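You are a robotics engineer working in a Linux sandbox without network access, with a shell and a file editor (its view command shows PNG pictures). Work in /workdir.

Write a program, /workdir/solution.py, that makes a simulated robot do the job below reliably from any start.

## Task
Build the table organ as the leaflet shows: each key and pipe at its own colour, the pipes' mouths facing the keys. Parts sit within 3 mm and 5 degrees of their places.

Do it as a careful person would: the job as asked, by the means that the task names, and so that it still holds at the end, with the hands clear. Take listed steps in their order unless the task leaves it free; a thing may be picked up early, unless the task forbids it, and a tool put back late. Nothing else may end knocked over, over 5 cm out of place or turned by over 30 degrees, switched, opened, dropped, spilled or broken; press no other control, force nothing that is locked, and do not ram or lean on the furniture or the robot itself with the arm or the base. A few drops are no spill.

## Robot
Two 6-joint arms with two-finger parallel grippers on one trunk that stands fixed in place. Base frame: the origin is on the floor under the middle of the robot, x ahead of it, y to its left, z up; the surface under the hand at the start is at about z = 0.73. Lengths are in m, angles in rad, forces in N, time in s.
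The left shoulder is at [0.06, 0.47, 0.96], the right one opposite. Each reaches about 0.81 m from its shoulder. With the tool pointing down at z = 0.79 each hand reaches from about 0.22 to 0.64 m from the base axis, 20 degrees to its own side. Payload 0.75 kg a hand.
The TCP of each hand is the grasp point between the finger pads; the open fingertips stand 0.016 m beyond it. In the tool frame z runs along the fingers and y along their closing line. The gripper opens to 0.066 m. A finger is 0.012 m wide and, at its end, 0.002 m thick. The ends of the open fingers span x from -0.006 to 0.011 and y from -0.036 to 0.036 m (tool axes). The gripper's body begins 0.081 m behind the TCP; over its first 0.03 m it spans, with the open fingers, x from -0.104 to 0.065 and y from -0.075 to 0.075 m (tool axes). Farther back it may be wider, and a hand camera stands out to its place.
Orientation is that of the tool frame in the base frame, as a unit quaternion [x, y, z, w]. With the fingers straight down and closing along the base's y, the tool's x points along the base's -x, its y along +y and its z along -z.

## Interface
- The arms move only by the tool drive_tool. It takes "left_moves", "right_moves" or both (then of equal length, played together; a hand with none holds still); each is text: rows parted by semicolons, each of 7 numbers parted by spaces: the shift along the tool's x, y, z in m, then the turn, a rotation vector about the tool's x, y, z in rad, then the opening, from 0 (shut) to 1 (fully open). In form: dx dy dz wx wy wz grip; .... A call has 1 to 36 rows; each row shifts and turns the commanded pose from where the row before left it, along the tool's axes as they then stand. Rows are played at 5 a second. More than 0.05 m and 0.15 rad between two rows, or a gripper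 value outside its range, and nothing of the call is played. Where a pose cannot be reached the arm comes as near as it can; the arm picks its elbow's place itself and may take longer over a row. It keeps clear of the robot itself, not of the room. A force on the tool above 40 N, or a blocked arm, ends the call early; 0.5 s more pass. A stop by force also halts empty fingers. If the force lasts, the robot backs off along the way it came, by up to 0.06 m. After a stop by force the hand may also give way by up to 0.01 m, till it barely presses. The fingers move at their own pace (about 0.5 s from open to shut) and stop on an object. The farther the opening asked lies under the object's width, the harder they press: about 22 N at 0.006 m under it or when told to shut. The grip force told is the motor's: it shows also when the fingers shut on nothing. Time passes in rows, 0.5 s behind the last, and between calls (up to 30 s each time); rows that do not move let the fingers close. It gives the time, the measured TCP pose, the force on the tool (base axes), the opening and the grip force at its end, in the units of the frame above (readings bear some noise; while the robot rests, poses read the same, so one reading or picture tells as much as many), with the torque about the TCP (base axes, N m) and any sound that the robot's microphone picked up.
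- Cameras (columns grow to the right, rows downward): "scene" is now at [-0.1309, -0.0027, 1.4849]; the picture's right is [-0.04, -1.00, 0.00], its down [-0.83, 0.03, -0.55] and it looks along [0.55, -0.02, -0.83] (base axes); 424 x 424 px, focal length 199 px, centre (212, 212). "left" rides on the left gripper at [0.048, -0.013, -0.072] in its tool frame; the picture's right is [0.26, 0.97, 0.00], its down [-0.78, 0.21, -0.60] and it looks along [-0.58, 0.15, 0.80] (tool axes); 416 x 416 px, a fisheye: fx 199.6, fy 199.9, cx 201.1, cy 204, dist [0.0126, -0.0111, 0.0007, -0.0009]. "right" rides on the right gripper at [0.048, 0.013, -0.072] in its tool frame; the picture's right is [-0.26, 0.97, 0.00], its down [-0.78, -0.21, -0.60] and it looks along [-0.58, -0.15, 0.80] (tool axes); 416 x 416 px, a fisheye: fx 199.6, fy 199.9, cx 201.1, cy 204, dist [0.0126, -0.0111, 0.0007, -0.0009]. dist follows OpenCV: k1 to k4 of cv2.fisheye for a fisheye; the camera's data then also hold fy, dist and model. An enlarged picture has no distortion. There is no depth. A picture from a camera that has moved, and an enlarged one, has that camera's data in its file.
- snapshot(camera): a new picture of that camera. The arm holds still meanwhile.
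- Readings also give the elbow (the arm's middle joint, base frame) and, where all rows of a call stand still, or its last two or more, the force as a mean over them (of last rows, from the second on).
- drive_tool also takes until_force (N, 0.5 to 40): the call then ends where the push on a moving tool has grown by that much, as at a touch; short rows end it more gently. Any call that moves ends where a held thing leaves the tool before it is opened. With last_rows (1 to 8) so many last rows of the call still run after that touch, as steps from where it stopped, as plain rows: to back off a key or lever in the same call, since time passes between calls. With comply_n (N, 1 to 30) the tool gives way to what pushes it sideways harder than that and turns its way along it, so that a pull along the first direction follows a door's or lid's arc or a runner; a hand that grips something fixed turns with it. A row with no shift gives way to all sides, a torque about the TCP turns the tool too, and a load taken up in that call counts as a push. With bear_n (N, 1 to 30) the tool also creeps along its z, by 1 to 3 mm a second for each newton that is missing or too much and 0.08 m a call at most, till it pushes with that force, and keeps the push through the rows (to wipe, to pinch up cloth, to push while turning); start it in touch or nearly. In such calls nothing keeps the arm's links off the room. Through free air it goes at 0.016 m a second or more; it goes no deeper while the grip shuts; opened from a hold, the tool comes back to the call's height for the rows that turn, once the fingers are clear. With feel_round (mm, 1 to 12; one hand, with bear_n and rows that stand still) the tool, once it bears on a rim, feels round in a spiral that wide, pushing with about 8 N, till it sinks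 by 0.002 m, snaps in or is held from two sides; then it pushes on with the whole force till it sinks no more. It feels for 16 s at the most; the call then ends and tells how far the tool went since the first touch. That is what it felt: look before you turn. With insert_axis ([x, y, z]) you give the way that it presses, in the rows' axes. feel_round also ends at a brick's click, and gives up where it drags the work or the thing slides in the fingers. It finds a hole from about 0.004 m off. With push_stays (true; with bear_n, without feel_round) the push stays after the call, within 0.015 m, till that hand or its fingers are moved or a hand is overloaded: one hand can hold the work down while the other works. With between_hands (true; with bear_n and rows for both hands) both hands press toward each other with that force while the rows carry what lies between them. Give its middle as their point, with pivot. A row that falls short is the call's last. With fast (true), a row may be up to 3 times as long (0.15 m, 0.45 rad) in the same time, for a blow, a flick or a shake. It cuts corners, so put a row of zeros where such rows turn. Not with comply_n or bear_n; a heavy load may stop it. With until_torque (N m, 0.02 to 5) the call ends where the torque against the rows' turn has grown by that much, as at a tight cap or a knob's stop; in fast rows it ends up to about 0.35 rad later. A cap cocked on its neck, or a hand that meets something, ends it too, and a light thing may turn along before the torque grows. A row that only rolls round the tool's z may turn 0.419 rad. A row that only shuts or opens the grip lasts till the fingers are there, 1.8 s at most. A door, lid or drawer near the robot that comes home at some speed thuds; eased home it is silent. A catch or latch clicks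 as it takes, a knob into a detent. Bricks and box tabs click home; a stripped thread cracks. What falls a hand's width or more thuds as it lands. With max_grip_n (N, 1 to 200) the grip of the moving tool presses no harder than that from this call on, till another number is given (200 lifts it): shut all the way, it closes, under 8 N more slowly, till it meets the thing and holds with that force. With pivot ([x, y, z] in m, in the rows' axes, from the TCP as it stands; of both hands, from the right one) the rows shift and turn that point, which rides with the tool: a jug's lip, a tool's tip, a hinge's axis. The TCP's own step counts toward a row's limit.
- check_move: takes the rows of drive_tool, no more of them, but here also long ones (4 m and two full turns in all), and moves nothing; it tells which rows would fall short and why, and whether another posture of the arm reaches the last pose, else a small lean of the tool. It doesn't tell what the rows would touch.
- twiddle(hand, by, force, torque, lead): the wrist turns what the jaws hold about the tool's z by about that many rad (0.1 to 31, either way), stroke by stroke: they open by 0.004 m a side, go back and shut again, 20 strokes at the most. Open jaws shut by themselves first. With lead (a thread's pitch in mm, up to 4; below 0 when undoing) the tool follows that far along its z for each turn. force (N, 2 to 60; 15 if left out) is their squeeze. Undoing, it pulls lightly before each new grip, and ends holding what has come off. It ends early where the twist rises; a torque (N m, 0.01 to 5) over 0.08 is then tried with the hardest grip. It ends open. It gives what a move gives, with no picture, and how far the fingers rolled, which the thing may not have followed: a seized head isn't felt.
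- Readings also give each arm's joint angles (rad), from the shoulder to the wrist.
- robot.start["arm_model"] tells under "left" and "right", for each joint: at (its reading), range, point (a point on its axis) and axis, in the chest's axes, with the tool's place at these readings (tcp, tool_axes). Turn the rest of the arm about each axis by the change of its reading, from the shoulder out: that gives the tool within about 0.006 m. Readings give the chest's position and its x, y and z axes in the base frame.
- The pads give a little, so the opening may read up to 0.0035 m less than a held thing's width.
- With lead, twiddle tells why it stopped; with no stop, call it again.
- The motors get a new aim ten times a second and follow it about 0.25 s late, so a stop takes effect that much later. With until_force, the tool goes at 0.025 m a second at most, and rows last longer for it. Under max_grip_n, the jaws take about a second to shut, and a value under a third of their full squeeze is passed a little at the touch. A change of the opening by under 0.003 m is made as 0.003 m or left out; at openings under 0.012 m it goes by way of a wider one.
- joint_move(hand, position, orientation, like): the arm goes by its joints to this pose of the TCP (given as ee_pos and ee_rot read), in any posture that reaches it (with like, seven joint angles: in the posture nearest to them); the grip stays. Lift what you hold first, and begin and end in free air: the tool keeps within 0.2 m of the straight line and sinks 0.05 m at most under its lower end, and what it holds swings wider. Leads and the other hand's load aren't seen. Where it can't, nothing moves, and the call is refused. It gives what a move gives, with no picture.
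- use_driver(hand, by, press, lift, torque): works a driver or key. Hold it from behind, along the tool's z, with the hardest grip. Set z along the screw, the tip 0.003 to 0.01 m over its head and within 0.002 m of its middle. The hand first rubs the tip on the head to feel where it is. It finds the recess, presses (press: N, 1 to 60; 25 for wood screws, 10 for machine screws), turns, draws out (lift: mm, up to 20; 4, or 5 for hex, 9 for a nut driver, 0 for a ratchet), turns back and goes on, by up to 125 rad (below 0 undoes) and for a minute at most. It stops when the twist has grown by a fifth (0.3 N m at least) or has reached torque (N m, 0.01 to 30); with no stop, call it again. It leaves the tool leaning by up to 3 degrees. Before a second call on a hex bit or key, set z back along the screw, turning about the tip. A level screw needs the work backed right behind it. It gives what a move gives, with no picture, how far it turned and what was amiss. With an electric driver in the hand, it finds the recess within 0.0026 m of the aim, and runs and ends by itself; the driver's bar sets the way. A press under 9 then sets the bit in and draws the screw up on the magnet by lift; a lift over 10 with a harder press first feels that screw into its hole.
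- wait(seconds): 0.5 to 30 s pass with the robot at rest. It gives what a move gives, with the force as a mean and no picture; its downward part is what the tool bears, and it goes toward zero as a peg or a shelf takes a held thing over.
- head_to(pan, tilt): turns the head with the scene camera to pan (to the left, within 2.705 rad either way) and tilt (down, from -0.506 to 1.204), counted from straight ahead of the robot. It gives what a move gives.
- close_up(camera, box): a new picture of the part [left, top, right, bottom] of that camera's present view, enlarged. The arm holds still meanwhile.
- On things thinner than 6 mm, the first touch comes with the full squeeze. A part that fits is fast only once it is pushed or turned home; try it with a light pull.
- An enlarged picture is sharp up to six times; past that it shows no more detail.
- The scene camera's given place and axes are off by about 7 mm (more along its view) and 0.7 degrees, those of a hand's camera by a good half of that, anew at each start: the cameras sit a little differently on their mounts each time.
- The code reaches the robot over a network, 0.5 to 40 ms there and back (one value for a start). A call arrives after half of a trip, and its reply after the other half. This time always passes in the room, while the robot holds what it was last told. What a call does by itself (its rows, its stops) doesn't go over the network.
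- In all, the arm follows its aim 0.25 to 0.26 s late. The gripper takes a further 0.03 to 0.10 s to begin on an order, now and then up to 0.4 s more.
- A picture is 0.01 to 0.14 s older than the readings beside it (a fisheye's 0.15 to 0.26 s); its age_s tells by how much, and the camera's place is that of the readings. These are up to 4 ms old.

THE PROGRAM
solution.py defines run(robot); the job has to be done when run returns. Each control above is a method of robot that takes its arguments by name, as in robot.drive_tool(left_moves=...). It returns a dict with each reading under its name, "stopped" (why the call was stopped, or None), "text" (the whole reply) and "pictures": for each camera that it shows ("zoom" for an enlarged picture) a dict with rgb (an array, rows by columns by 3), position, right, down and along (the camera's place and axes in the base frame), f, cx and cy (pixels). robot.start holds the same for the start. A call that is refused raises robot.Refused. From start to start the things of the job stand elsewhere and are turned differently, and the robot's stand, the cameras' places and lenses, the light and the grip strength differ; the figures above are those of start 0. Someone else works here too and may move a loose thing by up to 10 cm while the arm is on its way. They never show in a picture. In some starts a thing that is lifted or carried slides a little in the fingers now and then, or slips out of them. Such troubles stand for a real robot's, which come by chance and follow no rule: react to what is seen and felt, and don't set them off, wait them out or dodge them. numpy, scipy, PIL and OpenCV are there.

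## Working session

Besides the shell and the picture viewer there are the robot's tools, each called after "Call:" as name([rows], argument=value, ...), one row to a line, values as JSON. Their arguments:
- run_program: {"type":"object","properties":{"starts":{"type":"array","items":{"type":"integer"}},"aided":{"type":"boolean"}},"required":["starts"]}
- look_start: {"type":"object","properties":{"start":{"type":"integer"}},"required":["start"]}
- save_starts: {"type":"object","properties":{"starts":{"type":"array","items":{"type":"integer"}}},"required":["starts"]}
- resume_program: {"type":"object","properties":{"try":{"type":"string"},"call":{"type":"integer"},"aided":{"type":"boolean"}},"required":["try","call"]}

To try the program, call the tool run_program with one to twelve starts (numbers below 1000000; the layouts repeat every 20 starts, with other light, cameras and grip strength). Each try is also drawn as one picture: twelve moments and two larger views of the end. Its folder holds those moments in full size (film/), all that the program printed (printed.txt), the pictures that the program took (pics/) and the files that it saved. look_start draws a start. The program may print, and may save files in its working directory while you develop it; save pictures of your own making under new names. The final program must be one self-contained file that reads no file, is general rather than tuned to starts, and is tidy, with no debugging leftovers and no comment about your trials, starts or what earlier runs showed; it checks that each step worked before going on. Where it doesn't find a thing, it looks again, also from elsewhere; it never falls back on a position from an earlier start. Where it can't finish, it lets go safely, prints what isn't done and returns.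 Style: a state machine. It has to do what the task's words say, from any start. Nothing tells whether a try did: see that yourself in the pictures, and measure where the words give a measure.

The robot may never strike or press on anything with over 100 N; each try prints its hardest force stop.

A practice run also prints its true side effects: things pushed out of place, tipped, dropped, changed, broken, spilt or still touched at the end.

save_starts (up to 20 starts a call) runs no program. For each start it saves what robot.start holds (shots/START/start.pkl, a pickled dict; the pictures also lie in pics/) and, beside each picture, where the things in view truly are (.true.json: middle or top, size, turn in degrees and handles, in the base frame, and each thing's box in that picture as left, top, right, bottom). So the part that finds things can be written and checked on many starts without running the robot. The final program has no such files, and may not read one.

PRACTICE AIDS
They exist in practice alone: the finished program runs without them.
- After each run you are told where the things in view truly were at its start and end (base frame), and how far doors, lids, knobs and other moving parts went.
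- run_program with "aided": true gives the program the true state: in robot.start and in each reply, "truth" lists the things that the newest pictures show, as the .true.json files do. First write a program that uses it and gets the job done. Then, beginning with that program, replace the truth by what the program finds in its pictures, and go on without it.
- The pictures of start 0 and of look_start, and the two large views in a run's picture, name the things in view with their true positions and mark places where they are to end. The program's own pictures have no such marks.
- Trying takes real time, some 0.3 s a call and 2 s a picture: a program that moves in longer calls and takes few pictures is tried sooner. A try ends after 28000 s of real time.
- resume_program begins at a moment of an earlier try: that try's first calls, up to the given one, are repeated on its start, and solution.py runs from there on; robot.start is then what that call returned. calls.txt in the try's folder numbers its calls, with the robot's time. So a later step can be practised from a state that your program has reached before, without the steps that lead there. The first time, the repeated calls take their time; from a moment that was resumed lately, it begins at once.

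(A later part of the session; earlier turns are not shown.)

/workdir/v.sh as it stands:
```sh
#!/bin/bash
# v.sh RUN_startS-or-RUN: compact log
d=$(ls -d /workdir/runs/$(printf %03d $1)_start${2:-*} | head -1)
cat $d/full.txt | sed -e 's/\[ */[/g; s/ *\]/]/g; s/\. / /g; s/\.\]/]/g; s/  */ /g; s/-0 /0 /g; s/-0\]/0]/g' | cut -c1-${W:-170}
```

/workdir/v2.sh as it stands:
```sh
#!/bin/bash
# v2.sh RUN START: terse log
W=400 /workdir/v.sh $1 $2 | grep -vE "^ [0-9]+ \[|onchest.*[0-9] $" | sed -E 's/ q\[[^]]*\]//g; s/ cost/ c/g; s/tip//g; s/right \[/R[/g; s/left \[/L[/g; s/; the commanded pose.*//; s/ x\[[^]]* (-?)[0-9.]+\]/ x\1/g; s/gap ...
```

```bash
cd /workdir && ls && cat parts/50_scene.py
```

```text
build.sh
dev
e1.py
e2.py
e3.py
e4.py
e40.py
e41.py
e42.py
e43.py
e5.py
e6.py
ed.py
f1.py
f2.py
f3.py
f4.py
f5.py
f6.py
f7.py
f8.py
f9.py
fric.py
g1.py
kin.py
kin2.py
kin3.py
lib.py
mall.sh
mock.py
mont.py
mp.sh
parts
pics
rp.py
runs
shots
show.py
show2.py
solution.py
src
st1.py
start0
t1.py
t10.py
t11.py
t12.py
t13.py
t14.py
t15.py
t16.py
t17.py
t18.py
t19.py
t2.py
t20.py
t21.py
t22.py
t23.py
t24.py
t25.py
t26.py
t27.py
t28.py
t29.py
t3.py
t30.py
t31.py
t32.py
t33.py
t34.py
t35.py
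t36.py
t37.py
t38.py
t39.py
t4.py
t40.py
t41.py
t42.py
t43.py
t44.py
t45.py
t46.py
t47.py
t48.py
t49.py
t4b.py
t5.py
t50.py
t51.py
t52.py
t53.py
t54.py
t55.py
t56.py
t57.py
t58.py
t59.py
t6.py
t60.py
t61.py
t62.py
t63.py
t64.py
t65.py
t66.py
t67.py
t68.py
t7.py
t8.py
t9.py
tmp
v.sh
v2.sh
# ---------------------------------------------------------------- what is where

HEAD_TILT = 0.9
DECK_EDGE = np.array([0.176, 0, 0.835])
DECK = Boxes.of(((-0.3, -0.7, 0.772), DECK_EDGE + 0.7 * Y))
DECK_SHADOW = 0.235
TABLE_REACH = (0.95, 0.75)
FREE_TABLE = ((0.27, -0.5), (0.72, 0.5))
FIXTURES = Boxes.of(((-1, -2, 0), (2, 2, TABLE)), ((-0.2, -0.07, 0), (-0.06, 0.07, 1.38)), ((-0.22, -0.12, 1.38), (-0.03, 0.12, 1.6)),
                    ((-0.02, 0.39, 0), (0.13, 0.55, 0.96)), ((-0.02, -0.55, 0), (0.13, -0.39, 0.96)))
ANY_PIPE = Boxes.of(((-0.018, -0.018, 0), (0.018, 0.018, PIPE_HEIGHTS[0] * MM)))
ON_TABLE = spread((4, 4, 0.5), (0.3, 0.3, 3))
IN_HAND = spread((1.5, 0.6, 1.5), (0.45, 2.5, 0.45))
SLIPPED = spread((7, 1, 7), (0.7, 12, 0.7))
JUST_SEEN = spread(0.5, 0.1)
HAND_ERROR = spread(2.5, 0.6)
FIT_FLOOR = spread(0.12, 0.05)
ROUGHLY = spread((8, 8, 0.5), (0.3, 0.3, 8))
ASKEW = spread(7, 10)
LEAST_SHARE = 0.12
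WOODS = ("oak", "pine")


class Astray(Trouble):
    """The chest has to be found anew."""


class Gone(Trouble):
    """A hand's camera doesn't show the thing that it reaches for."""


def upright(cov, T):
    """A spread along the base's axes, expressed in the frame of a thing at T."""
    return carried(cov, pose(T[:3, :3]))


def grounded(view, thing, T):
    """If T is nearly a resting pose: that pose, on the camera's ray through the thing. A picture tells little about depth."""
    for rest in thing.rests + thing.falls:
        floor = T @ inv(rest.T)
        if tilt_of(floor) < 4 * DEG and abs(floor[2, 3] - TABLE) < 0.009:
            ray = apply(T, thing.surface.mean(0)) - view.T[:3, 3]
            return levelled(shift(*ray * (TABLE - floor[2, 3]) / ray[2]) @ floor, TABLE) @ rest.T
    return T


def likeliest(view, thing, groups, cover):
    """The two poses of each group that agree best with a picture, the best first."""
    scored = [sorted(((rough_score(view, thing.shape, inv(view.T) @ T, cover), T) for T in group), key=lambda g: -g[0]) for group in groups]
    return [T for score, T in sorted((g for group in scored for g in group[:2]), key=lambda g: -g[0]) if score > 0.12]


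def guesses(view, rests, level, patches):
    """For each patch of a thing's paint in the picture, the resting poses that put the thing, or a part of it, there."""
    for rest in rests:
        mark = apply(rest.T, rest.mark)
        for pixels in patches[rest.paint]:
            points = view.on_level(pixels[::1 + len(pixels) // 600], level + mark[2])[:, :2]
            middle, (sizes, axes) = points.mean(0), np.linalg.eigh(np.cov(points.T))
            if not 0.4 < np.sqrt(12 * sizes[1]) / rest.length < 1.6 or (np.abs(middle) > TABLE_REACH).any():
                continue
            slips = [-back * MM * X[:2] for back in (range(0, 17, 4) if points[:, 0].min() < DECK_SHADOW else [0])]
            if rest.axis is None:
                toward = view.T[:2, 3] - middle
                yaws = np.arctan2(toward[0], -toward[1]) + np.arange(-60, 61, 15) * DEG
            else:
                axis, along = rest.T[:3, :3] @ rest.axis, (points - middle) @ axes[:, 1]
                yaws = np.arctan2(axes[1, 1], axes[0, 1]) - np.arctan2(axis[1], axis[0]) + np.array([0, np.pi])
                ends = (along.min() + rest.length / 2, along.max() - rest.length / 2) if np.ptp(along) < 0.85 * rest.length else ()
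                slips += [slip + end * axes[:, 1] for slip in slips for end in ends]
            if rest.paint == "oak":
                yaws, slips = yaws[0] + np.arange(-15, 16, 5) * DEG, np.array(list(product(range(-16, 33, 8), range(-20, 21, 10)))) * MM
            yield [flat(*middle + slip, level, yaw) @ shift(*-mark[:2]) @ rest.T for yaw in yaws for slip in slips]


class Scene:
    """The robot's picture of the table, and the cameras that keep it true."""

    def __init__(self, robot):
        self.robot = robot
        self.arms = [Arm(robot, side) for side in SIDES]
        self.chest, self.stand, self.parts = make_chest(), make_stand(), make_parts()
        self.clutter = Boxes.of(((0.25, -0.7, TABLE), (0.9, 0.7, 0.96)))
        self.table, self.deck = np.array(FREE_TABLE), DECK
        self.white = {name: white_of(picture["rgb"], ROBOT_BLACK[name]) for name, picture in robot.start["pictures"].items()}
        self.head, self.head_error, self.calibrated = None, np.eye(4), False

    def fit_mount(self, arm, pictures):
        """Finds how a hand's camera sits from the fingers' silhouette, which is what is dark in all its pictures."""
        light = np.max([picture["rgb"] for picture in pictures], 0) / np.minimum(self.white[arm.side], 255)
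        view, T = View({**pictures[0], "rgb": np.interp(light, (0.42, 1), (0.22, 1))}, np.ones(3)), inv(CAMERA_MOUNTS[arm.side])
        fit = locate(view, finger_outline(arm.width), T, carried(spread((2.3, 2.3, 5), 0.25), T), Boxes(), tries=4)
        if fit.share > 0.7:
            arm.mount = inv(fit.T)

    def fit_offsets(self, sights, head_sight=None):
        """Fits the joints' offsets, the head camera's error and the chest's pose to views of the chest."""
        start = levelled(self.chest.T, TABLE + CHEST_HEIGHT * MM)
        prior = np.r_[np.tile((0.014, 0.018, 0.018, 0.035, 0.035, 0.035), 2), 0.005, 0.005, 0.008, [0.007] * 3, 0.03, 0.03, 0.05]

        def misfit(camera, chest, seen, cov):
            return np.linalg.solve(np.linalg.cholesky(cov + FIT_FLOOR), to_twist(inv(camera @ seen) @ chest))

        def residuals(x):
            chest, out = start @ flat(x[18], x[19], 0, x[20]), [x / prior]
            for arm, q, seen, cov in sights:
                camera = tool_at(arm.side, q + x[:12].reshape(2, 6)[self.arms.index(arm)]) @ arm.mount
                out.append(misfit(camera, chest, seen, cov + carried(spread(1.1, 0.3), seen)))
            if head_sight:
                out.append(misfit(head_sight[0] @ from_twist(x[12:18]), chest, *head_sight[1:]))
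            return np.concatenate(out)

        x = np.zeros(21)
        for loss in ("linear", "soft_l1"):
            x = least_squares(residuals, x, x_scale=prior, loss=loss, f_scale=2.5, ftol=1e-4).x
        for arm, offset in zip(self.arms, x[:12].reshape(2, 6)):
            arm.offset = offset
        if head_sight:
            self.head_error, self.calibrated = from_twist(x[12:18]), True
            self.chest.T = start @ flat(x[18], x[19], 0, x[20])

    def other(self, arm):
        return self.arms[arm is self.arms[0]]

    def by_distance(self, point):
        """The arms, the one nearer to a point first."""
        return sorted(self.arms, key=lambda arm: np.linalg.norm(point - shoulder_of(arm.side)))

    def solids(self, *but):
        """The boxes of all known things, both arms and the robot's deck."""
        return sum((t.boxes() for t in [self.chest, self.stand] + self.parts + self.arms if t not in but), self.deck)

    def obstacles(self, *but):
        """Also the clutter, and the places where a missing part may be: the stand's open holes, and where it seemed to be."""
        unseen = any(p.kind == "pipe" and p.T is None and not p.handled for p in self.parts)
        hidden = [ANY_PIPE.moved(self.stand.T @ shift(*hole)) for hole in self.open_holes()] if unseen else []
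        hidden += [part.shape.boxes.moved(T) for part in self.parts if part.T is None for T in part.not_at]
        return sum(hidden, FIXTURES + self.clutter + self.solids(*but))

    def open_holes(self):
        """The holes of the stand in which no known pipe is."""
        known = [part.T[:3, 3] for part in self.parts if part.kind == "pipe" and part.T is not None]
        holes = STAND_HOLES if self.stand.T is not None else []
        return [hole for hole in holes if all(np.linalg.norm(apply(self.stand.T, hole) - foot) > 0.025 for foot in known)]

    def put(self, thing, T):
        """Records a pose. What is seated on the chest goes with it."""
        thing.T = T
        for part in self.riders(thing):
            part.T = None if T is None else T @ part.seat

    def hand_view(self, arm):
        arm.settle()
        view = View(self.robot.snapshot(camera=arm.side)["pictures"][arm.side], self.white[arm.side])
        view.T, view.cov = arm.T @ arm.mount, HAND_ERROR
        return view

    def aim_head(self):
        self.robot.head_to(pan=0.0, tilt=HEAD_TILT)
        self.robot.wait(seconds=0.5)
        self.head = View(self.robot.snapshot(camera="scene")["pictures"]["scene"], self.white["scene"])

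    def head_picture(self, box):
        for arm in self.arms:
            arm.settle()
        return self.robot.close_up(camera="scene", box=[int(v) for v in box])["pictures"]["zoom"]

    def from_head(self, picture):
        view = View(picture, self.white["scene"])
        view.T, view.cov = view.read @ self.head_error, spread(1.5, 0.15) if self.calibrated else view.cov
        return view

    def head_view(self, points):
        """An enlarged picture of the head camera that shows the points."""
        uv = self.head.project(apply(inv(self.head.read @ self.head_error), points))
        size = int(np.clip(np.ptp(uv, axis=0).max() + 10, 70, 300))
        corner = np.clip((uv.min(0) + uv.max(0) - size) / 2, 0, self.head.image.shape[0] - size).astype(int)
        return self.from_head(self.head_picture([*corner, *corner + size]))

    def sight_chest(self, *more):
        """A view of the head camera that shows the chest and some more points, and the chest's fit in it."""
        view = self.head_view(np.vstack([apply(self.chest.T, self.chest.surface), *more]))
        fit = self.measure(view, self.chest, ON_TABLE)
        if not fit or apart(fit.T, self.chest.T)[0] > 0.02:
            raise Astray("the chest isn't where it was")
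        return view, fit

    def overview(self):
        """The whole table in three enlarged pictures side by side."""
        size = min(int(0.64 * self.head.focal[0]), self.head.image.shape[1] // 3)
        left, top = np.round(self.head.centre - (1.5 * size, 0.48 * size))
        tiles = [self.head_picture([left + k * size, top, left + (k + 1) * size, top + size]) for k in range(3)]
        return self.from_head({**tiles[0], "rgb": np.hstack([tile["rgb"] for tile in tiles])})

    def riders(self, thing):
        return [part for part in self.parts if part.seat is not None and thing is self.chest]

    def shape_of(self, thing):
        """The chest is seen with what is seated on it, and the pipe rack adds to its edges."""
        shape = thing.shape
        for part in self.riders(thing):
            shape = shape.joined(part.shape, part.seat, part.name == "pipe rack")
        return shape

    def cover(self, view, thing):
        """What else may hide a thing from a camera, in that camera's frame."""
        cover = self.solids(thing, *self.riders(thing)).moved(inv(view.T))
        return cover.only(cover.distances(np.zeros(3)) > LENS_ROOM)

    def measure(self, view, thing, cov, T=None, least=0.5, in_hand=False, fewest=20):
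        """Fits a thing that is expected at T (else where it was last seen). The fit's pose is in the base frame."""
        seen_at = inv(view.T) @ (thing.T if T is None else T)
        cov = cov if in_hand else cov + carried(view.cov, seen_at)
        shape, cover = self.shape_of(thing), self.cover(view, thing)
        fit = locate(view, shape, seen_at, cov, cover)
        if thing.long and view.from_afar and not in_hand and fit.share < 0.92:
            fit = slid(view, shape, fit, cov, cover)
        fit.T = view.T @ fit.T
        return fit if fit.share >= least and fit.found >= fewest else None

    def identify(self, view, thing, cov, in_hand=False):
        """Looks for the front of an unsure thing. Gives the turn by which its pose was put right."""
        fits = [(fit, turn) for turn in (thing.twins if thing.unsure else ())
                if (fit := self.measure(view, thing, carried(cov, turn), thing.T @ turn, in_hand=in_hand))]
        if not fits:
            return np.eye(4)
        fit, fitted = max(fits, key=lambda pair: pair[0].score)
        seen_at, cover = inv(view.T) @ fit.T @ inv(fitted), self.cover(view, thing)
        return self.reconsider(thing, [thing.front.support(view, seen_at @ turn, cover) for turn in thing.twins])

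    def reconsider(self, thing, more_support):
        """Takes a thing to be turned as its best supported twin. Gives the turn."""
        support = thing.support + more_support
        order = np.argsort(-support, kind="stable")
        turn = thing.twins[order[0]]
        thing.T, thing.support, thing.twins = thing.T @ turn, support[order], [inv(turn) @ thing.twins[k] for k in order]
        for arm in self.arms:
            if arm.part is thing:
                arm.grasp = inv(turn) @ arm.grasp
        return turn

    def showing(self, view, thing):
        """How many points of a thing's outline a camera should see."""
        line = Outline(view, self.shape_of(thing), inv(view.T) @ thing.T, self.cover(view, thing))
        return (line.inner != line.outer).sum()

    def in_sight(self, view, thing):
        return self.showing(view, thing) > 35

    def in_holes(self, view, thing):
        """For each hole of the stand over which a pipe's band or lip shows, the poses of that pipe in it."""
        rest = thing.rests[0]
        for hole in self.open_holes() if rest.axis is None else ():
            poses = (flat(*apply(self.stand.T, hole), yaw) for yaw in np.arange(0, 360, 15) * DEG)
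            yield [T for T in poses if (view.T[:3, 3] - T[:3, 3]) @ T[:3, 1] < 0.05
                   and any(view.shows(rest.paint, apply(T, mark), 0.012) for mark in (rest.mark, np.r_[rest.mark[:2], LIP_HEIGHT]))]

    def credible(self, thing, fit, askew):
        """Whether a fit rests on edges of all directions, isn't ruled out and, if askew, has something to lean on.

        A pose that shows clearly is ruled out only by a second failure there.
        """
        points = apply(fit.T, thing.surface)
        failures = sum(np.abs(thing.extent(fit.T) - thing.extent(T)).max() < 0.008 for T in thing.not_at)
        return (fit.least_share > LEAST_SHARE and failures <= (fit.share > 0.75)
                and (not askew or self.deck.clearance(points) > -0.004 and self.solids(thing, *self.arms).clearance(points) < 0.01))

    def patches(self, view, paint):
        """The patches of a paint that aren't the robot nor, if it is a wood, a known part."""
        known = self.arms + [part for part in self.parts if part.kind != "key" and paint in WOODS]
        return view.blobs(paint, sum((t.boxes() for t in known), self.deck).grown(0.002), 15 if paint == "oak" else 1)

    def find(self, view, thing, fallen=False):
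        """Searches a whole picture for a thing as it is laid out on the table, or else as it may have fallen."""
        patches = {paint: self.patches(view, paint) for paint in {rest.paint for rest in thing.rests + thing.falls * fallen}}
        ways = [(self.in_holes(view, thing), ROUGHLY), (guesses(view, thing.rests, TABLE, patches), ROUGHLY)]
        if fallen and thing.falls:
            ways += [(guesses(view, thing.falls, TABLE, patches), ROUGHLY + spread(1, 2))]
            ways += [([[self.chest.T @ home for home in thing.homes]] if self.chest.T is not None else [], ASKEW)]
            ways += [(guesses(view, thing.rests + thing.falls, TABLE + level * MM, patches), ASKEW) for level in (10, 40, CHEST_HEIGHT + 8)]
        best = None
        for groups, cov in ways:
            for T in likeliest(view, thing, groups, self.deck.moved(inv(view.T)))[:4]:
                fit = self.measure(view, thing, upright(cov, T), T)
                if fit and (best is None or fit.share > best.share + 0.03) and self.credible(thing, fit, cov is ASKEW):
                    best = fit
                if best and best.share > (0.88 if fallen else 0.75):
                    return best
        return best

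    def loose(self):
        """The things that stand by themselves, in the order in which they hide each other."""
        parts = [p for p in self.parts if p.seat is None and all(arm.part is not p for arm in self.arms)]
        return [self.chest] + sorted(parts, key=lambda p: p.kind == "pipe" and p.surface[:, 2].max()) + [self.stand]

    def missing(self):
        return [thing for thing in self.loose() if thing.T is None]

    def check(self, view):
        """Forgets the poses of loose things that the view shows to be gone."""
        for thing in self.loose():
            if thing.T is not None and self.in_sight(view, thing):
                fit = self.measure(view, thing, upright(ON_TABLE, thing.T))
                self.put(thing, grounded(view, thing, fit.T) if fit else None)

    def search(self, view):
        """Looks for the things whose poses aren't known: twice, as one that is found helps to find the next."""
        for thing in self.missing():
            fit = self.find(view, thing)
            if fit and fit.share > 0.75:
                self.discover(view, thing, fit)
        for thing in self.missing():
            fit = self.find(view, thing, fallen=thing.handled)
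            if fit:
                self.discover(view, thing, fit)

    def discover(self, view, thing, fit):
        self.put(thing, grounded(view, thing, fit.T))
        if thing.handled:
            thing.support = np.zeros(len(thing.twins))
            self.identify(view, thing, spread(1.5, 1))

    def rule_out(self, view, thing):
        """Forgets a pose at which a thing can't be taken, and searches a picture for another."""
        thing.not_at.append(thing.T)
        thing.T = None
        self.search(view)

    def mark_deck(self, view):
        """Moves the robot's dark deck to where its front edge shows."""
        xs, ys = np.arange(-0.04, 0.04, 0.0005), np.linspace(-0.42, 0.42, 43)
        points = DECK_EDGE + np.array([[(x, y, 0) for y in ys] for x in xs])
        light = view.sample(view.tones[..., 2], view.project(apply(inv(view.T), points))) > -0.8
        slope, offset = siegelslopes(xs[light.argmax(0)], ys)
        self.deck = DECK.moved(flat(offset, 0, 0, -slope))

    def mark_table(self, view):
        """Draws the bounds of the free table in to short of its edges, where a picture turns darker all along a line."""
        xs, ys, steps = np.linspace(0.3, 0.6, 31), np.linspace(-0.5, 0.5, 51), np.arange(0, 0.25, 0.005)
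        for end, axis, across, along in ((0, 0, 0.42 - steps, ys), (0, 1, -0.5 - steps, xs), (1, 1, 0.5 + steps, xs)):
            points = np.array([[(*np.roll((a, b), axis), TABLE) for b in along] for a in across])
            light = view.sample(view.tones[..., 2], view.project(apply(inv(view.T), points)))
            darker = np.percentile(light[:-4] - light[4:], 40, axis=1) > 0.08
            self.table[end, axis] = across[max(0, np.r_[darker, True].argmax() - 2)]

    def mark_clutter(self, view):
        """Whatever else shows at the back of the table (the leaflet, say) counts as a tall obstacle."""
        light = view.tones[..., 2]
        marked = (cv2.morphologyEx(light, cv2.MORPH_BLACKHAT, np.ones((7, 7))) > 0.13) | (np.abs(view.tones[..., 0]) > 0.25)
        feet = view.on_level(np.argwhere(view.clear_of(self.solids().grown(0.012), marked))[:, ::-1], TABLE)
        feet = feet[(feet[:, 0] > 0.5) & (feet[:, 0] < 0.85) & (np.abs(feet[:, 1]) < 0.6)]
        self.clutter = Boxes()
        for y in np.arange(-0.6, 0.6, 0.03):
            xs = np.sort(feet[(feet[:, 1] >= y) & (feet[:, 1] < y + 0.03), 0])
            if len(xs) > 12:
                self.clutter += Boxes.of(*[((xs[4] + back, y, TABLE), (xs[4] + 0.15, y + 0.03, TABLE + top))
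                                           for back, top in ((0, 0.08), (0.015, 0.16), (0.03, 0.26))])
```

```bash
cd /workdir && ./v2.sh 44 1129 | cut -c1-200 | head -150
```

```text
 nofit 12 red key 0.49 31
 nofit 12 teal key 0.43 32
 nofit 12 green pipe 0.45 47
 nofit 12 teal key 0.43 32
 nofit 12 green pipe 0.47 47
survey [12] missing [] chest [620.4 -50.12] 8.5
calibrated [74] [array([-6., -7., 10., 18., -19., -10]), array([2., 4., -10., -17., 19., 46])] [array([0.3, -5.1, 15.1, -1.4, 2.4,
 nofit 80 teal key 0.44 33
 nofit 80 teal key 0.44 33
 nofit 80 pink pipe 0.49 36
survey [80] missing [] chest [617.85 -66.2] 8.2
pull [80] R[-170 56 -6] z[0 0.3 -1] x g7 c0.20 [-200.8 56.39]
aside [80] key rail R[0 0 23] z[0 0 -1] x g16 c0.00
 closed [100] w31.3
 set down [112] [511.72 -365.61 822.91]
survey [120] missing [] chest [617.87 -66.21] 8.2
pull [120] R[-170 56 -6] z[0 0.3 -1] x g7 c0.20 [-200.8 56.39]
aside [120] pipe rack R[0 0 28] z[0 0 -1] x g16 c0.00
 closed [136] w30.9
 set down [150] [400.99 -383.55 823.82]
survey [158] missing [] chest [617.88 -66.19] 8.2
pull [158] R[-170 56 -6] z[0 0.3 -1] x g7 c0.20 [-200.8 56.39]
 closed [173] w10.5
survey [185] missing [] chest [436.93 -34.63] 0.9
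[188 296s] red key: R[0 10 7] z[0 0.4 -0.9] x- g16 c0.11
 closed [202] w19.0
 next [205] R[0 10 6] z[0 0.4 -0.9] x- g9 c0.32
[230 333s] orange key: R[0 10 6] z[0 0.2 -1] x g16 c0.06
 closed [243] w19.0
 next [246] R[0 10 6] z[0 0.2 -1] x g9 c0.38
[272 368s] yellow key: R[0 10 6] z[0 0.2 -1] x- g16 c0.41
 closed [286] w19.0
 next [289] R[0 9 6] z[0 0.2 -1] x- g9 c0.45
[317 406s] green key: R[0 -32 5] z[0 0 -1] x g16 c0.31
 closed [332] w19.0
 next [335] R[0 -31 5] z[0 0 -1] x g9 c0.35
 nofit 355 green key 0.40 25
 SLID 371 37mm 0.00/0 -> 0.80/8
 SLID 371 38mm 0.00/0 -> 0.82/9
 SLID 371 37mm 0.00/0 -> 0.80/8
 SLID 371 38mm 0.00/0 -> 0.82/9
 SLID 371 59mm 0.00/0 -> 0.45/10
 SLID 371 59mm 0.00/0 -> 0.42/10
 SLID 371 37mm 0.00/0 -> 0.56/5
 SLID 371 43mm 0.00/0 -> 0.50/8
 SLID 371 58mm 0.00/0 -> 0.29/9
 SLID 371 30mm 0.00/0 -> 0.89/8
 SLID 371 36mm 0.00/0 -> 0.82/9
 found 371 pipe rack [422 -40 794] [174 0 0] 0.99 [0]
survey [371] missing [] chest [436.9 -34.58] 0.9
[374 451s] teal key: R[0 -32 7] z[0 0.4 -0.9] x g16 c0.16
 closed [389] w19.0
 next [392] R[0 -32 6] z[0 0.4 -0.9] x g9 c0.52
Setback: the right arm can't reach there.
 next [414] 
Setback: the teal key can't be taken to its place as it is held.
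 set down [424] [362.74 -228.92 787.6]
survey [432] missing [] chest [436.9 -34.6] 0.9
[435 526s] teal key: R[0 -32 5] z[0 0 -1] x g16 c0.10
 closed [452] w19.0
 next [455] R[0 -33 3] z[0 0 -1] x g9 c0.61
 nofit 466 teal key 0.35 49
Setback: the teal key is held the wrong way round.
 next [472] 
Setback: the teal key can't be taken to its place as it is held.
Setback: there is no free spot for the teal key.
survey [486] missing [] chest [436.9 -34.6] 0.9
[489 588s] teal key: R[0 -14 6] z[0 0.2 -1] x- g16 c0.05
 closed [508] w19.4
 next [511] R[0 -14 5] z[0 0.1 -1] x- g9 c0.91
[539 635s] blue key: R[0 10 6] z[0 0.2 -1] x g16 c0.06
 closed [552] w19.0
 next [555] R[0 10 5] z[0 0.2 -1] x g9 c0.31
[597 680s] purple key: R[0 -14 6] z[0 0.2 -1] x- g16 c0.92
 closed [610] w19.0
 next [613] R[0 -14 5] z[0 0.2 -1] x- g9 c0.73
[640 714s] pink key: R[0 10 6] z[0 -0.2 -1] x- g16 c0.06
 closed [654] w19.0
 next [657] 
Setback: the pink key can't be taken to its place as it is held.
 set down [664] [580.82 -256.47 805.51]
survey [672] missing [] chest [436.91 -34.61] 0.9
[675 748s] pink key: R[0 10 7] z[0 0.6 -0.8] x- g16 c0.61
 closed [693] w19.0
 next [696] R[0 8 6] z[0 0.6 -0.8] x- g5 c1.26
Setback: no hand can reach the place of the key rail.
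survey [736] missing [] chest [436.87 -34.61] 0.9
Setback: no hand can reach the place of the key rail.
survey [742] missing [] chest [436.88 -34.62] 0.9
Setback: no hand can reach the place of the key rail.
survey [748] missing [] chest [436.87 -34.61] 0.9
Setback: no hand can reach the place of the key rail.
survey [754] missing [] chest [436.87 -34.61] 0.9
Setback: no hand can reach the place of the key rail.
survey [760] missing [] chest [436.87 -34.62] 0.9
Setback: no hand can reach the place of the key rail.
survey [766] missing [] chest [436.87 -34.62] 0.9
Setback: no hand can reach the place of the key rail.
survey [772] missing [] chest [436.87 -34.62] 0.9
Setback: no hand can reach the place of the key rail.
survey [778] missing [] chest [436.87 -34.62] 0.9
[782 800s] pipe rack: L[0 0 31] z[-0.5 0 -0.9] x g16 c0.09
 closed [798] w30.9
 next [802] L[-2 0 31] z[-0.5 0 -0.9] x g14 c0.69
[834 878s] green pipe: L[0 0 153] z[0.3 0 -0.9] x- g16 c1.61
 closed [850] w22.4
 next [853] L[1 0 153] z[0.3 0 -0.9] x- g14 c0.75
[881 943s] yellow pipe: L[0 0 161] z[0 0.6 -0.8] x g16 c0.17
 closed [895] w23.5
 next [898] L[0 0 161] z[0 0.6 -0.8] x g14 c0.04 | R[0 6 75] z[0 1 0] x g14 c0.00
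 closed [922] w23.5
 next [930] R[0 6 76] z[0 1 0] x g14 c0.08 | L[0 0 140] z[0.3 0 -0.9] x- g14 c0.00
 closed [955] w23.5
 next [962] L[0 0 140] z[0.3 0 -0.9] x- g14 c0.40
[998 1071s] orange pipe: L[0 0 175] z[0.3 0 -0.9] x- g16 c0.09
 closed [1012] w24.1
 next [1015] L[-1 0 175] z[0.3 0 -0.9] x- g14 c0.42
[1039 1115s] red pipe: L[0 0 192] z[0.3 0 -0.9] x- g16 c0.09
 closed [1055] w24.8
 next [1058] L[-1 0 191] z[0.3 0 -0.9] x- g14 c0.51
 REFUSED 1061 
 REFUSED 1063 
[1096 1176s] pink pipe: L[0 0 112] z[0 0 -1] x g16 c0.05
 closed [1113] w19.4
 next [1116] L[1 0 111] z[0 0 -1] x g14 c0.10 | R[2 0 75] z[0.9 0 0.3] x g14 c0.00
 REFUSED 1120 
 closed [1142] w22.1
 next [1151] R[3 -1 74] z[0.9 0 0.4] x g14 c0.38 | L[0 0 117] z[0 -0.9 -0.4] x g14 c0.00
 closed [1172] w19.4
 next [1180] L[0 0 117] z[0 -0.9 -0.4] x g14 c0.94
 REFUSED 1182 
 REFUSED 1184 
[1209 1314s] purple pipe: L[0 0 117] z[0 0 -1] x g16 c0.05
 closed [1224] w20.1
 next [1227] L[0 0 117] z[0 0 -1] x g14 c0.12 | R[5 0 75] z[1 0 0] x- g14 c0.00
 REFUSED 1230 
 closed [1250] w20.1
 next [1258] R[5 0 74] z[1 0 0] x- g14 c0.48 | L[0 5 121] z[0 -0.9 -0.4] x- g14 c0.00
 closed [1278] w20.1
 next [1285] L[0 5 121] z[0 -0.9 -0.4] x- g9 c3.41
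[1325 1433s] blue pipe: L[0 0 127] z[0 0 -1] x g16 c0.06
 closed [1346] w20.7
 next [1349] L[0 0 127] z[0 0 -1] x g14 c0.10 | R[0 5 75] z[0 1 0] x g14 c0.00
 closed [1370] w21.1
 next [1378] R[0 4 74] z[0 1 0] x g14 c0.19 | L[0 0 130] z[0 -0.6 -0.8] x- g14 c0.00
 closed [1405] w20.7
 next [1413] L[0 0 130] z[0 -0.6 -0.8] x- g9 c3.14
[1439 1553s] teal pipe: L[0 0 138] z[0 0 -1] x g16 c0.05
 closed [1453] w21.8
 next [1456] L[0 0 138] z[0 0 -1] x g14 c0.59 | R[0 0 101] z[0 0.9 -0.4] x g14 c0.00
```

```bash
cd /workdir && cat t45.py t47.py t55.py rp.py; python t45.py 44.1129:371
```

```text
import sys
A=sys.argv[1:]; ims=[]
for a in A:
    r,n=a.split(':'); n=int(n); sys.argv=['',r]
    exec(open('show.py').read().split("if __name__")[0])
    ims.append(np.hstack([loadpic(picfile(k))['rgb'] for k in(n-2,n-1,n)]))
im=np.vstack(ims); save('tmp/show.png',cv2.resize(im,None,fx=1300/im.shape[1],fy=1300/im.shape[1],interpolation=cv2.INTER_AREA))
# t47.py RUN.START name n[o] ... : search for a thing
exec(open('rp.py').read())
old=Scene.measure
def m(sc,v,t,*a,**k):
    f=old(sc,v,t,*a,**{**k,'least':0}); print('     try',txt(a[1]),'->',f and (txt(f.T),'%.2f %d l%.2f'%(f.share,f.found,f.least_share))); return f if f and f.share>=k.get('least',.5) else None
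Scene.measure=m
for a in ARG[3:]:
    w,v=at(int(a.rstrip('o')),a.endswith('o')); sc=w.scene; p={t.name:t for t in sc.loose()+sc.parts}[ARG[2].replace('_',' ')]; p.T=p.seat=None
    t=time.time(); f=sc.find(v,p); print(a,f and (txt(f.T),'%.2f'%f.share),'%.1fs'%(time.time()-t))
# t55.py RUN.START name n[o],... : crops with overlay of the best logged fit
exec(open('rp.py').read())
ims=[];names=[]
for a in ARG[3].split(','):
    n=int(a.rstrip('o')); v=at(n,a.endswith('o'))[1]; F=[f for f in L['fits'] if f['pic']==n and f['name']==ARG[2].replace('_',' ')]
    f=F[0] if len(ARG)>4 else max(F,key=lambda f:f['share']); sh=TH[f['name']]; uv=v.project(apply(f['T'],sh.surface)); c=uv.mean(0); r=max(30,np.abs(uv-c).max()*1.5)
    im=overlay(v,[(sh.shape,f['T'],Boxes(*f['cover']))],4); M=np.array([[250/r/4,0,250-c[0]*250/r],[0,250/r/4,250-c[1]*250/r]])
    ims.append(cv2.warpAffine(im,M,(500,500),flags=cv2.INTER_CUBIC)); names.append('%d %.2f/%d'%(n,f['share'],f['found']))
save('tmp/show.png',grid(ims,3,500,names))
# replay: exec after setting sys.argv[1]=RUN.START ; at(n) -> worker, view
import sys,re; ARG=sys.argv[:]
exec(open('show.py').read().rsplit("if __name__",1)[0])
class FR: pass
TXT=open(run+'/full.txt').read()
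def at(n,over=False):
    R=FR(); R.start=pickle.load(open('shots/%d/start.pkl'%(int(ARG[1].split('.')[1])%20),'rb')); w=Worker(R); sc=w.scene; sc.white=L['fits'][0]['white']; sc.calibrated=True; sc.clutter=Boxes()
    line=re.search(r'calibrated \[\d+\] (.*)',TXT)[1]; v=np.array(re.findall(r'-?\d+\.?\d*',line),float)*1e-3
    for k,a in enumerate(sc.arms):
        a.offset=v[6*k:6*k+6]; a.mount=CAMERA_MOUNTS[a.side]@from_twist(v[12+6*k:18+6*k])
        M=[m for m in L['moves'] if m[0]==a.side and m[5]<=n]; a.read=M[-1][3]
    sc.head_error=from_twist(v[24:30]); P={t.name:t for t in sc.loose()}
    for f in L['fits']:
        if f['pic']<=n and f['ok']: P[f['name']].T=f['cam']@f['T']
    for p in sc.parts:
        if p.T is not None and in_place(p,inv(sc.chest.T)@p.T): p.seat=inv(sc.chest.T)@p.T
    sc.head=viewof(_pc[0])
    if over or 1:
        m=int(re.findall(r"survey \[(\d+)\]",TXT)[1]); tiles=[loadpic(picfile(m-2+k)) for k in range(3)]; sc.mark_deck(sc.from_head({**tiles[0],"rgb":np.hstack([t["rgb"] for t in tiles])}))
    if over:
        tiles=[loadpic(picfile(n-2+k)) for k in range(3)]; return w,sc.from_head({**tiles[0],'rgb':np.hstack([t['rgb'] for t in tiles])})
    view=viewof(n)
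    if view.from_afar: return w,sc.from_head(view.picture)
    a=sc.arms['right' in picfile(n)]; view.T,view.cov=a.T@a.mount,HAND_ERROR
    return w,view
def txt(T): return None if T is None else ((T[:3,3]*1e3).round(0).tolist(),(Rotation.from_matrix(T[:3,:3]).as_euler('ZXY')/DEG).round(0).tolist())
```

```bash
cd /workdir && cat parts/80_job.py
```

```text
# ---------------------------------------------------------------- the job

MOST_SETBACKS = 8
MOST_PULLS = 4
MOST_STATES = 1000


class Job:
    """The state machine. Each state does one step and returns the next state, or None at the end."""

    def __init__(self, robot):
        self.robot, self.worker = robot, Worker(robot)
        self.scene, self.planner = self.worker.scene, self.worker.planner
        self.part = self.placer = None
        self.lane, self.sought, self.inspected, self.pulls = Boxes(), set(), 0, 0
        self.setbacks = {part: 0 for part in self.scene.parts + [None]}

    @property
    def arm(self):
        """The arm that holds a part, or None."""
        return next((arm for arm in self.scene.arms if arm.part), None)

    def run(self):
        state = self.begin
        for _ in range(MOST_STATES):
            try:
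                state = state()
            except (Trouble, self.robot.Refused, ValueError) as trouble:
                self.count(trouble)
                state = self.regain if isinstance(trouble, Astray) else self.recover
            if state is None or self.setbacks[None] >= MOST_SETBACKS:
                break
        self.leave()

    def count(self, trouble):
        """Books a setback on the part at hand, or on the whole job once that part has been given up."""
        print(f"Setback: {trouble}.")
        if self.setbacks[self.part] > MOST_SETBACKS:
            self.part = None
        self.setbacks[self.part] += 1
        self.worker.shun()

    def open(self, thing):
        """Whether a thing hasn't been given up."""
        return self.setbacks.get(thing, 0) < MOST_SETBACKS

    def begin(self):
        self.scene.aim_head()
        return self.survey

    def survey(self):
        """Finds everything with the head's camera, the hands out of its way."""
        scene = self.scene
        for arm in scene.arms:
            self.worker.park(arm)
        view = scene.overview()
        scene.mark_deck(view)
        scene.check(view)
        scene.search(view)
        if scene.chest.T is None:
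            self.worker.look_around()
        if scene.chest.T is None:
            raise Trouble("the chest isn't to be seen")
        scene.mark_clutter(view)
        if not scene.calibrated:
            return self.calibrate
        if self.arm:
            return self.carry
        return self.look_around if any(thing is self.part or thing not in self.sought for thing in scene.missing()) else self.arrange

    def calibrate(self):
        self.worker.calibrate()
        self.scene.mark_table(self.scene.overview())
        for thing in self.scene.loose()[1:]:
            thing.T = None
        return self.survey

    def look_around(self):
        self.sought = set(self.scene.missing())
        self.worker.look_around()
        return self.arrange

    def arrange(self):
        """Pulls the chest nearer if a place on it is out of reach, after laying aside what is in its way."""
        chest, self.lane = self.scene.chest, Boxes()
        slots_free = not any(part.kind == "bridge" for part in self.scene.riders(chest))
        pull = slots_free and self.pulls < MOST_PULLS and self.planner.pull()
        if not pull or self.setbacks[None] > MOST_SETBACKS / 2:
            return self.choose
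        self.part = None
        self.lane = sum((chest.shape.boxes.moved(between(pull[0].T, pull[1].T, t)) for t in (0.3, 0.6, 1.0)), Boxes())
        for blocker in self.planner.lying_in(self.lane):
            return self.clear_away(blocker)
        self.pulls += 1
        self.worker.pull_chest(*pull)
        return self.survey

    def clear_away(self, blocker):
        self.worker.pick(self.planner.aside_hold(blocker, self.lane), blocker)
        return self.lay_aside

    def choose(self):
        """Takes up the next part in the leaflet's order. Each finished step of the leaflet is inspected first."""
        parts, self.worker.trying = self.scene.parts, None
        upheld = all(part.seat is not None or self.open(part) for part in parts if part.name == "pipe rack")
        todo = [part for part in parts if part.seat is None and self.open(part) and (upheld or part.kind != "pipe")]
        self.part, step = (todo[0], todo[0].step) if todo else (None, parts[-1].step + 1)
        if step > self.inspected:
            return self.inspect
        self.inspected = step
        pipes = [part for part in todo if part.step == step and part.kind == "pipe"]
        if pipes and all(pipe.T is not None for pipe in pipes):
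            self.part = next((pipe for pipe in pipes if pipe.handled), None) or self.planner.first_pipe(pipes)
        if self.part and self.part.T is None:
            self.part.not_at.clear()
            self.part.handled |= self.setbacks[self.part] > 1
            raise Trouble(f"the {self.part.name} isn't to be seen")
        return self.part and self.fetch

    def fetch(self):
        """Picks the part up, or what is in its way. A pipe that merely leans in its holes is set upright instead."""
        scene, part = self.scene, self.part
        known, view = len(scene.missing()), scene.overview()
        scene.check(view)
        if len(scene.missing()) > known:
            return self.survey
        self.worker.examine(part)
        leans = leaning(part, inv(scene.chest.T) @ part.T)
        if leans and self.setbacks[part] < MOST_SETBACKS - 2:
            for hold in self.planner.touches(part):
                self.placer = hold.arm
                self.worker.straighten(hold, part)
                return self.verify
        picks = self.planner.picks(part)
        if not picks:
            self.lane = part.boxes().grown(0.04)
            for blocker in self.planner.lying_in(self.lane, part):
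                if self.planner.picks(part, blocker):
                    return self.clear_away(blocker)
            picks = self.planner.picks(part, slack=0.7)
        if not picks:
            if not leans:
                scene.rule_out(view, part)
            raise Trouble(f"no hand can reach the {part.name}")
        self.worker.pick(self.planner.first_hold(part, picks), part)
        return self.carry

    def carry(self):
        """Sets the held part in its place, or passes it to the hand that can."""
        arm = self.arm
        if arm.part is not self.part or not self.open(self.part) or arm.planned.leans:
            return self.lay_aside
        plan = self.planner.next_holds(arm)
        if not plan:
            self.count(f"the {self.part.name} can't be taken to its place as it is held")
            return self.lay_aside
        if len(plan) == 2:
            self.worker.hand_over(*plan)
            return self.carry
        self.placer = arm
        self.worker.place(plan[0])
        return self.verify

    def verify(self):
        """Checks that the part that was let go sits in its place."""
        scene, worker, part = self.scene, self.worker, self.part
        _, D = worker.find_on_chest(scene.hand_view(self.placer), part)
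        if part.unsure or not in_place(part, D):
            worker.park(self.placer)
            D = worker.confirm(part, *worker.find_on_chest(scene.head_view(apply(scene.chest.T, ORGAN)), part))
        self.record(part, D)
        return self.choose

    def record(self, part, D):
        part.T = None if D is None else self.scene.chest.T @ D
        part.seat = D if in_place(part, D) else None
        if part.seat is None:
            raise Trouble(f"the {part.name} doesn't sit right")

    def recover(self):
        """After a setback: goes on with what is still in a hand, else looks at the table anew."""
        self.regain()
        return self.carry if self.arm else self.survey

    def regain(self):
        """Takes the hands clear, and looks at the table anew."""
        for arm in sorted(self.scene.arms, key=lambda a: a.part is not None):
            arm.settle()
            if arm.part and arm.width < EMPTY_GRIP:
                arm.part.T = arm.part = None
            arm.unlock()
            self.worker.withdraw(arm)
        return self.survey

    def lay_aside(self):
        """Puts down a part that is in the way, is held askew or won't go into its place."""
        self.worker.set_down(self.arm, self.lane)
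        return self.survey

    def inspect(self):
        """Looks the organ over with the hands clear. A part that has come out of its place is taken up again."""
        scene, worker = self.scene, self.worker
        for arm in scene.arms:
            worker.park(arm)
        view = scene.head_view(apply(scene.chest.T, ORGAN))
        seated = [part for part in scene.parts if part.seat is not None]
        free = [part for part in seated if self.open(part) and not any(other.locks(part) for other in seated)]
        for self.part, sighting in [(part, worker.find_on_chest(view, part)) for part in free if scene.in_sight(view, part)]:
            if not in_place(self.part, sighting[1]):
                self.record(self.part, worker.confirm(self.part, *sighting))
        self.inspected += 1
        return self.choose

    def leave(self):
        """Frees the hands as gently as may be, takes them clear and tells what isn't done."""
        for arm in self.scene.arms:
            try:
                if arm.part:
                    self.worker.let_down(arm)
                self.worker.park(arm)
            except (Trouble, self.robot.Refused) as trouble:
                print(f"Setback: {trouble}.")
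        undone = [part.name for part in self.scene.parts if part.seat is None]
        print("Not in place: " + ", ".join(undone) + "." if undone else "The organ is built.")


def run(robot):
    Job(robot).run()
```

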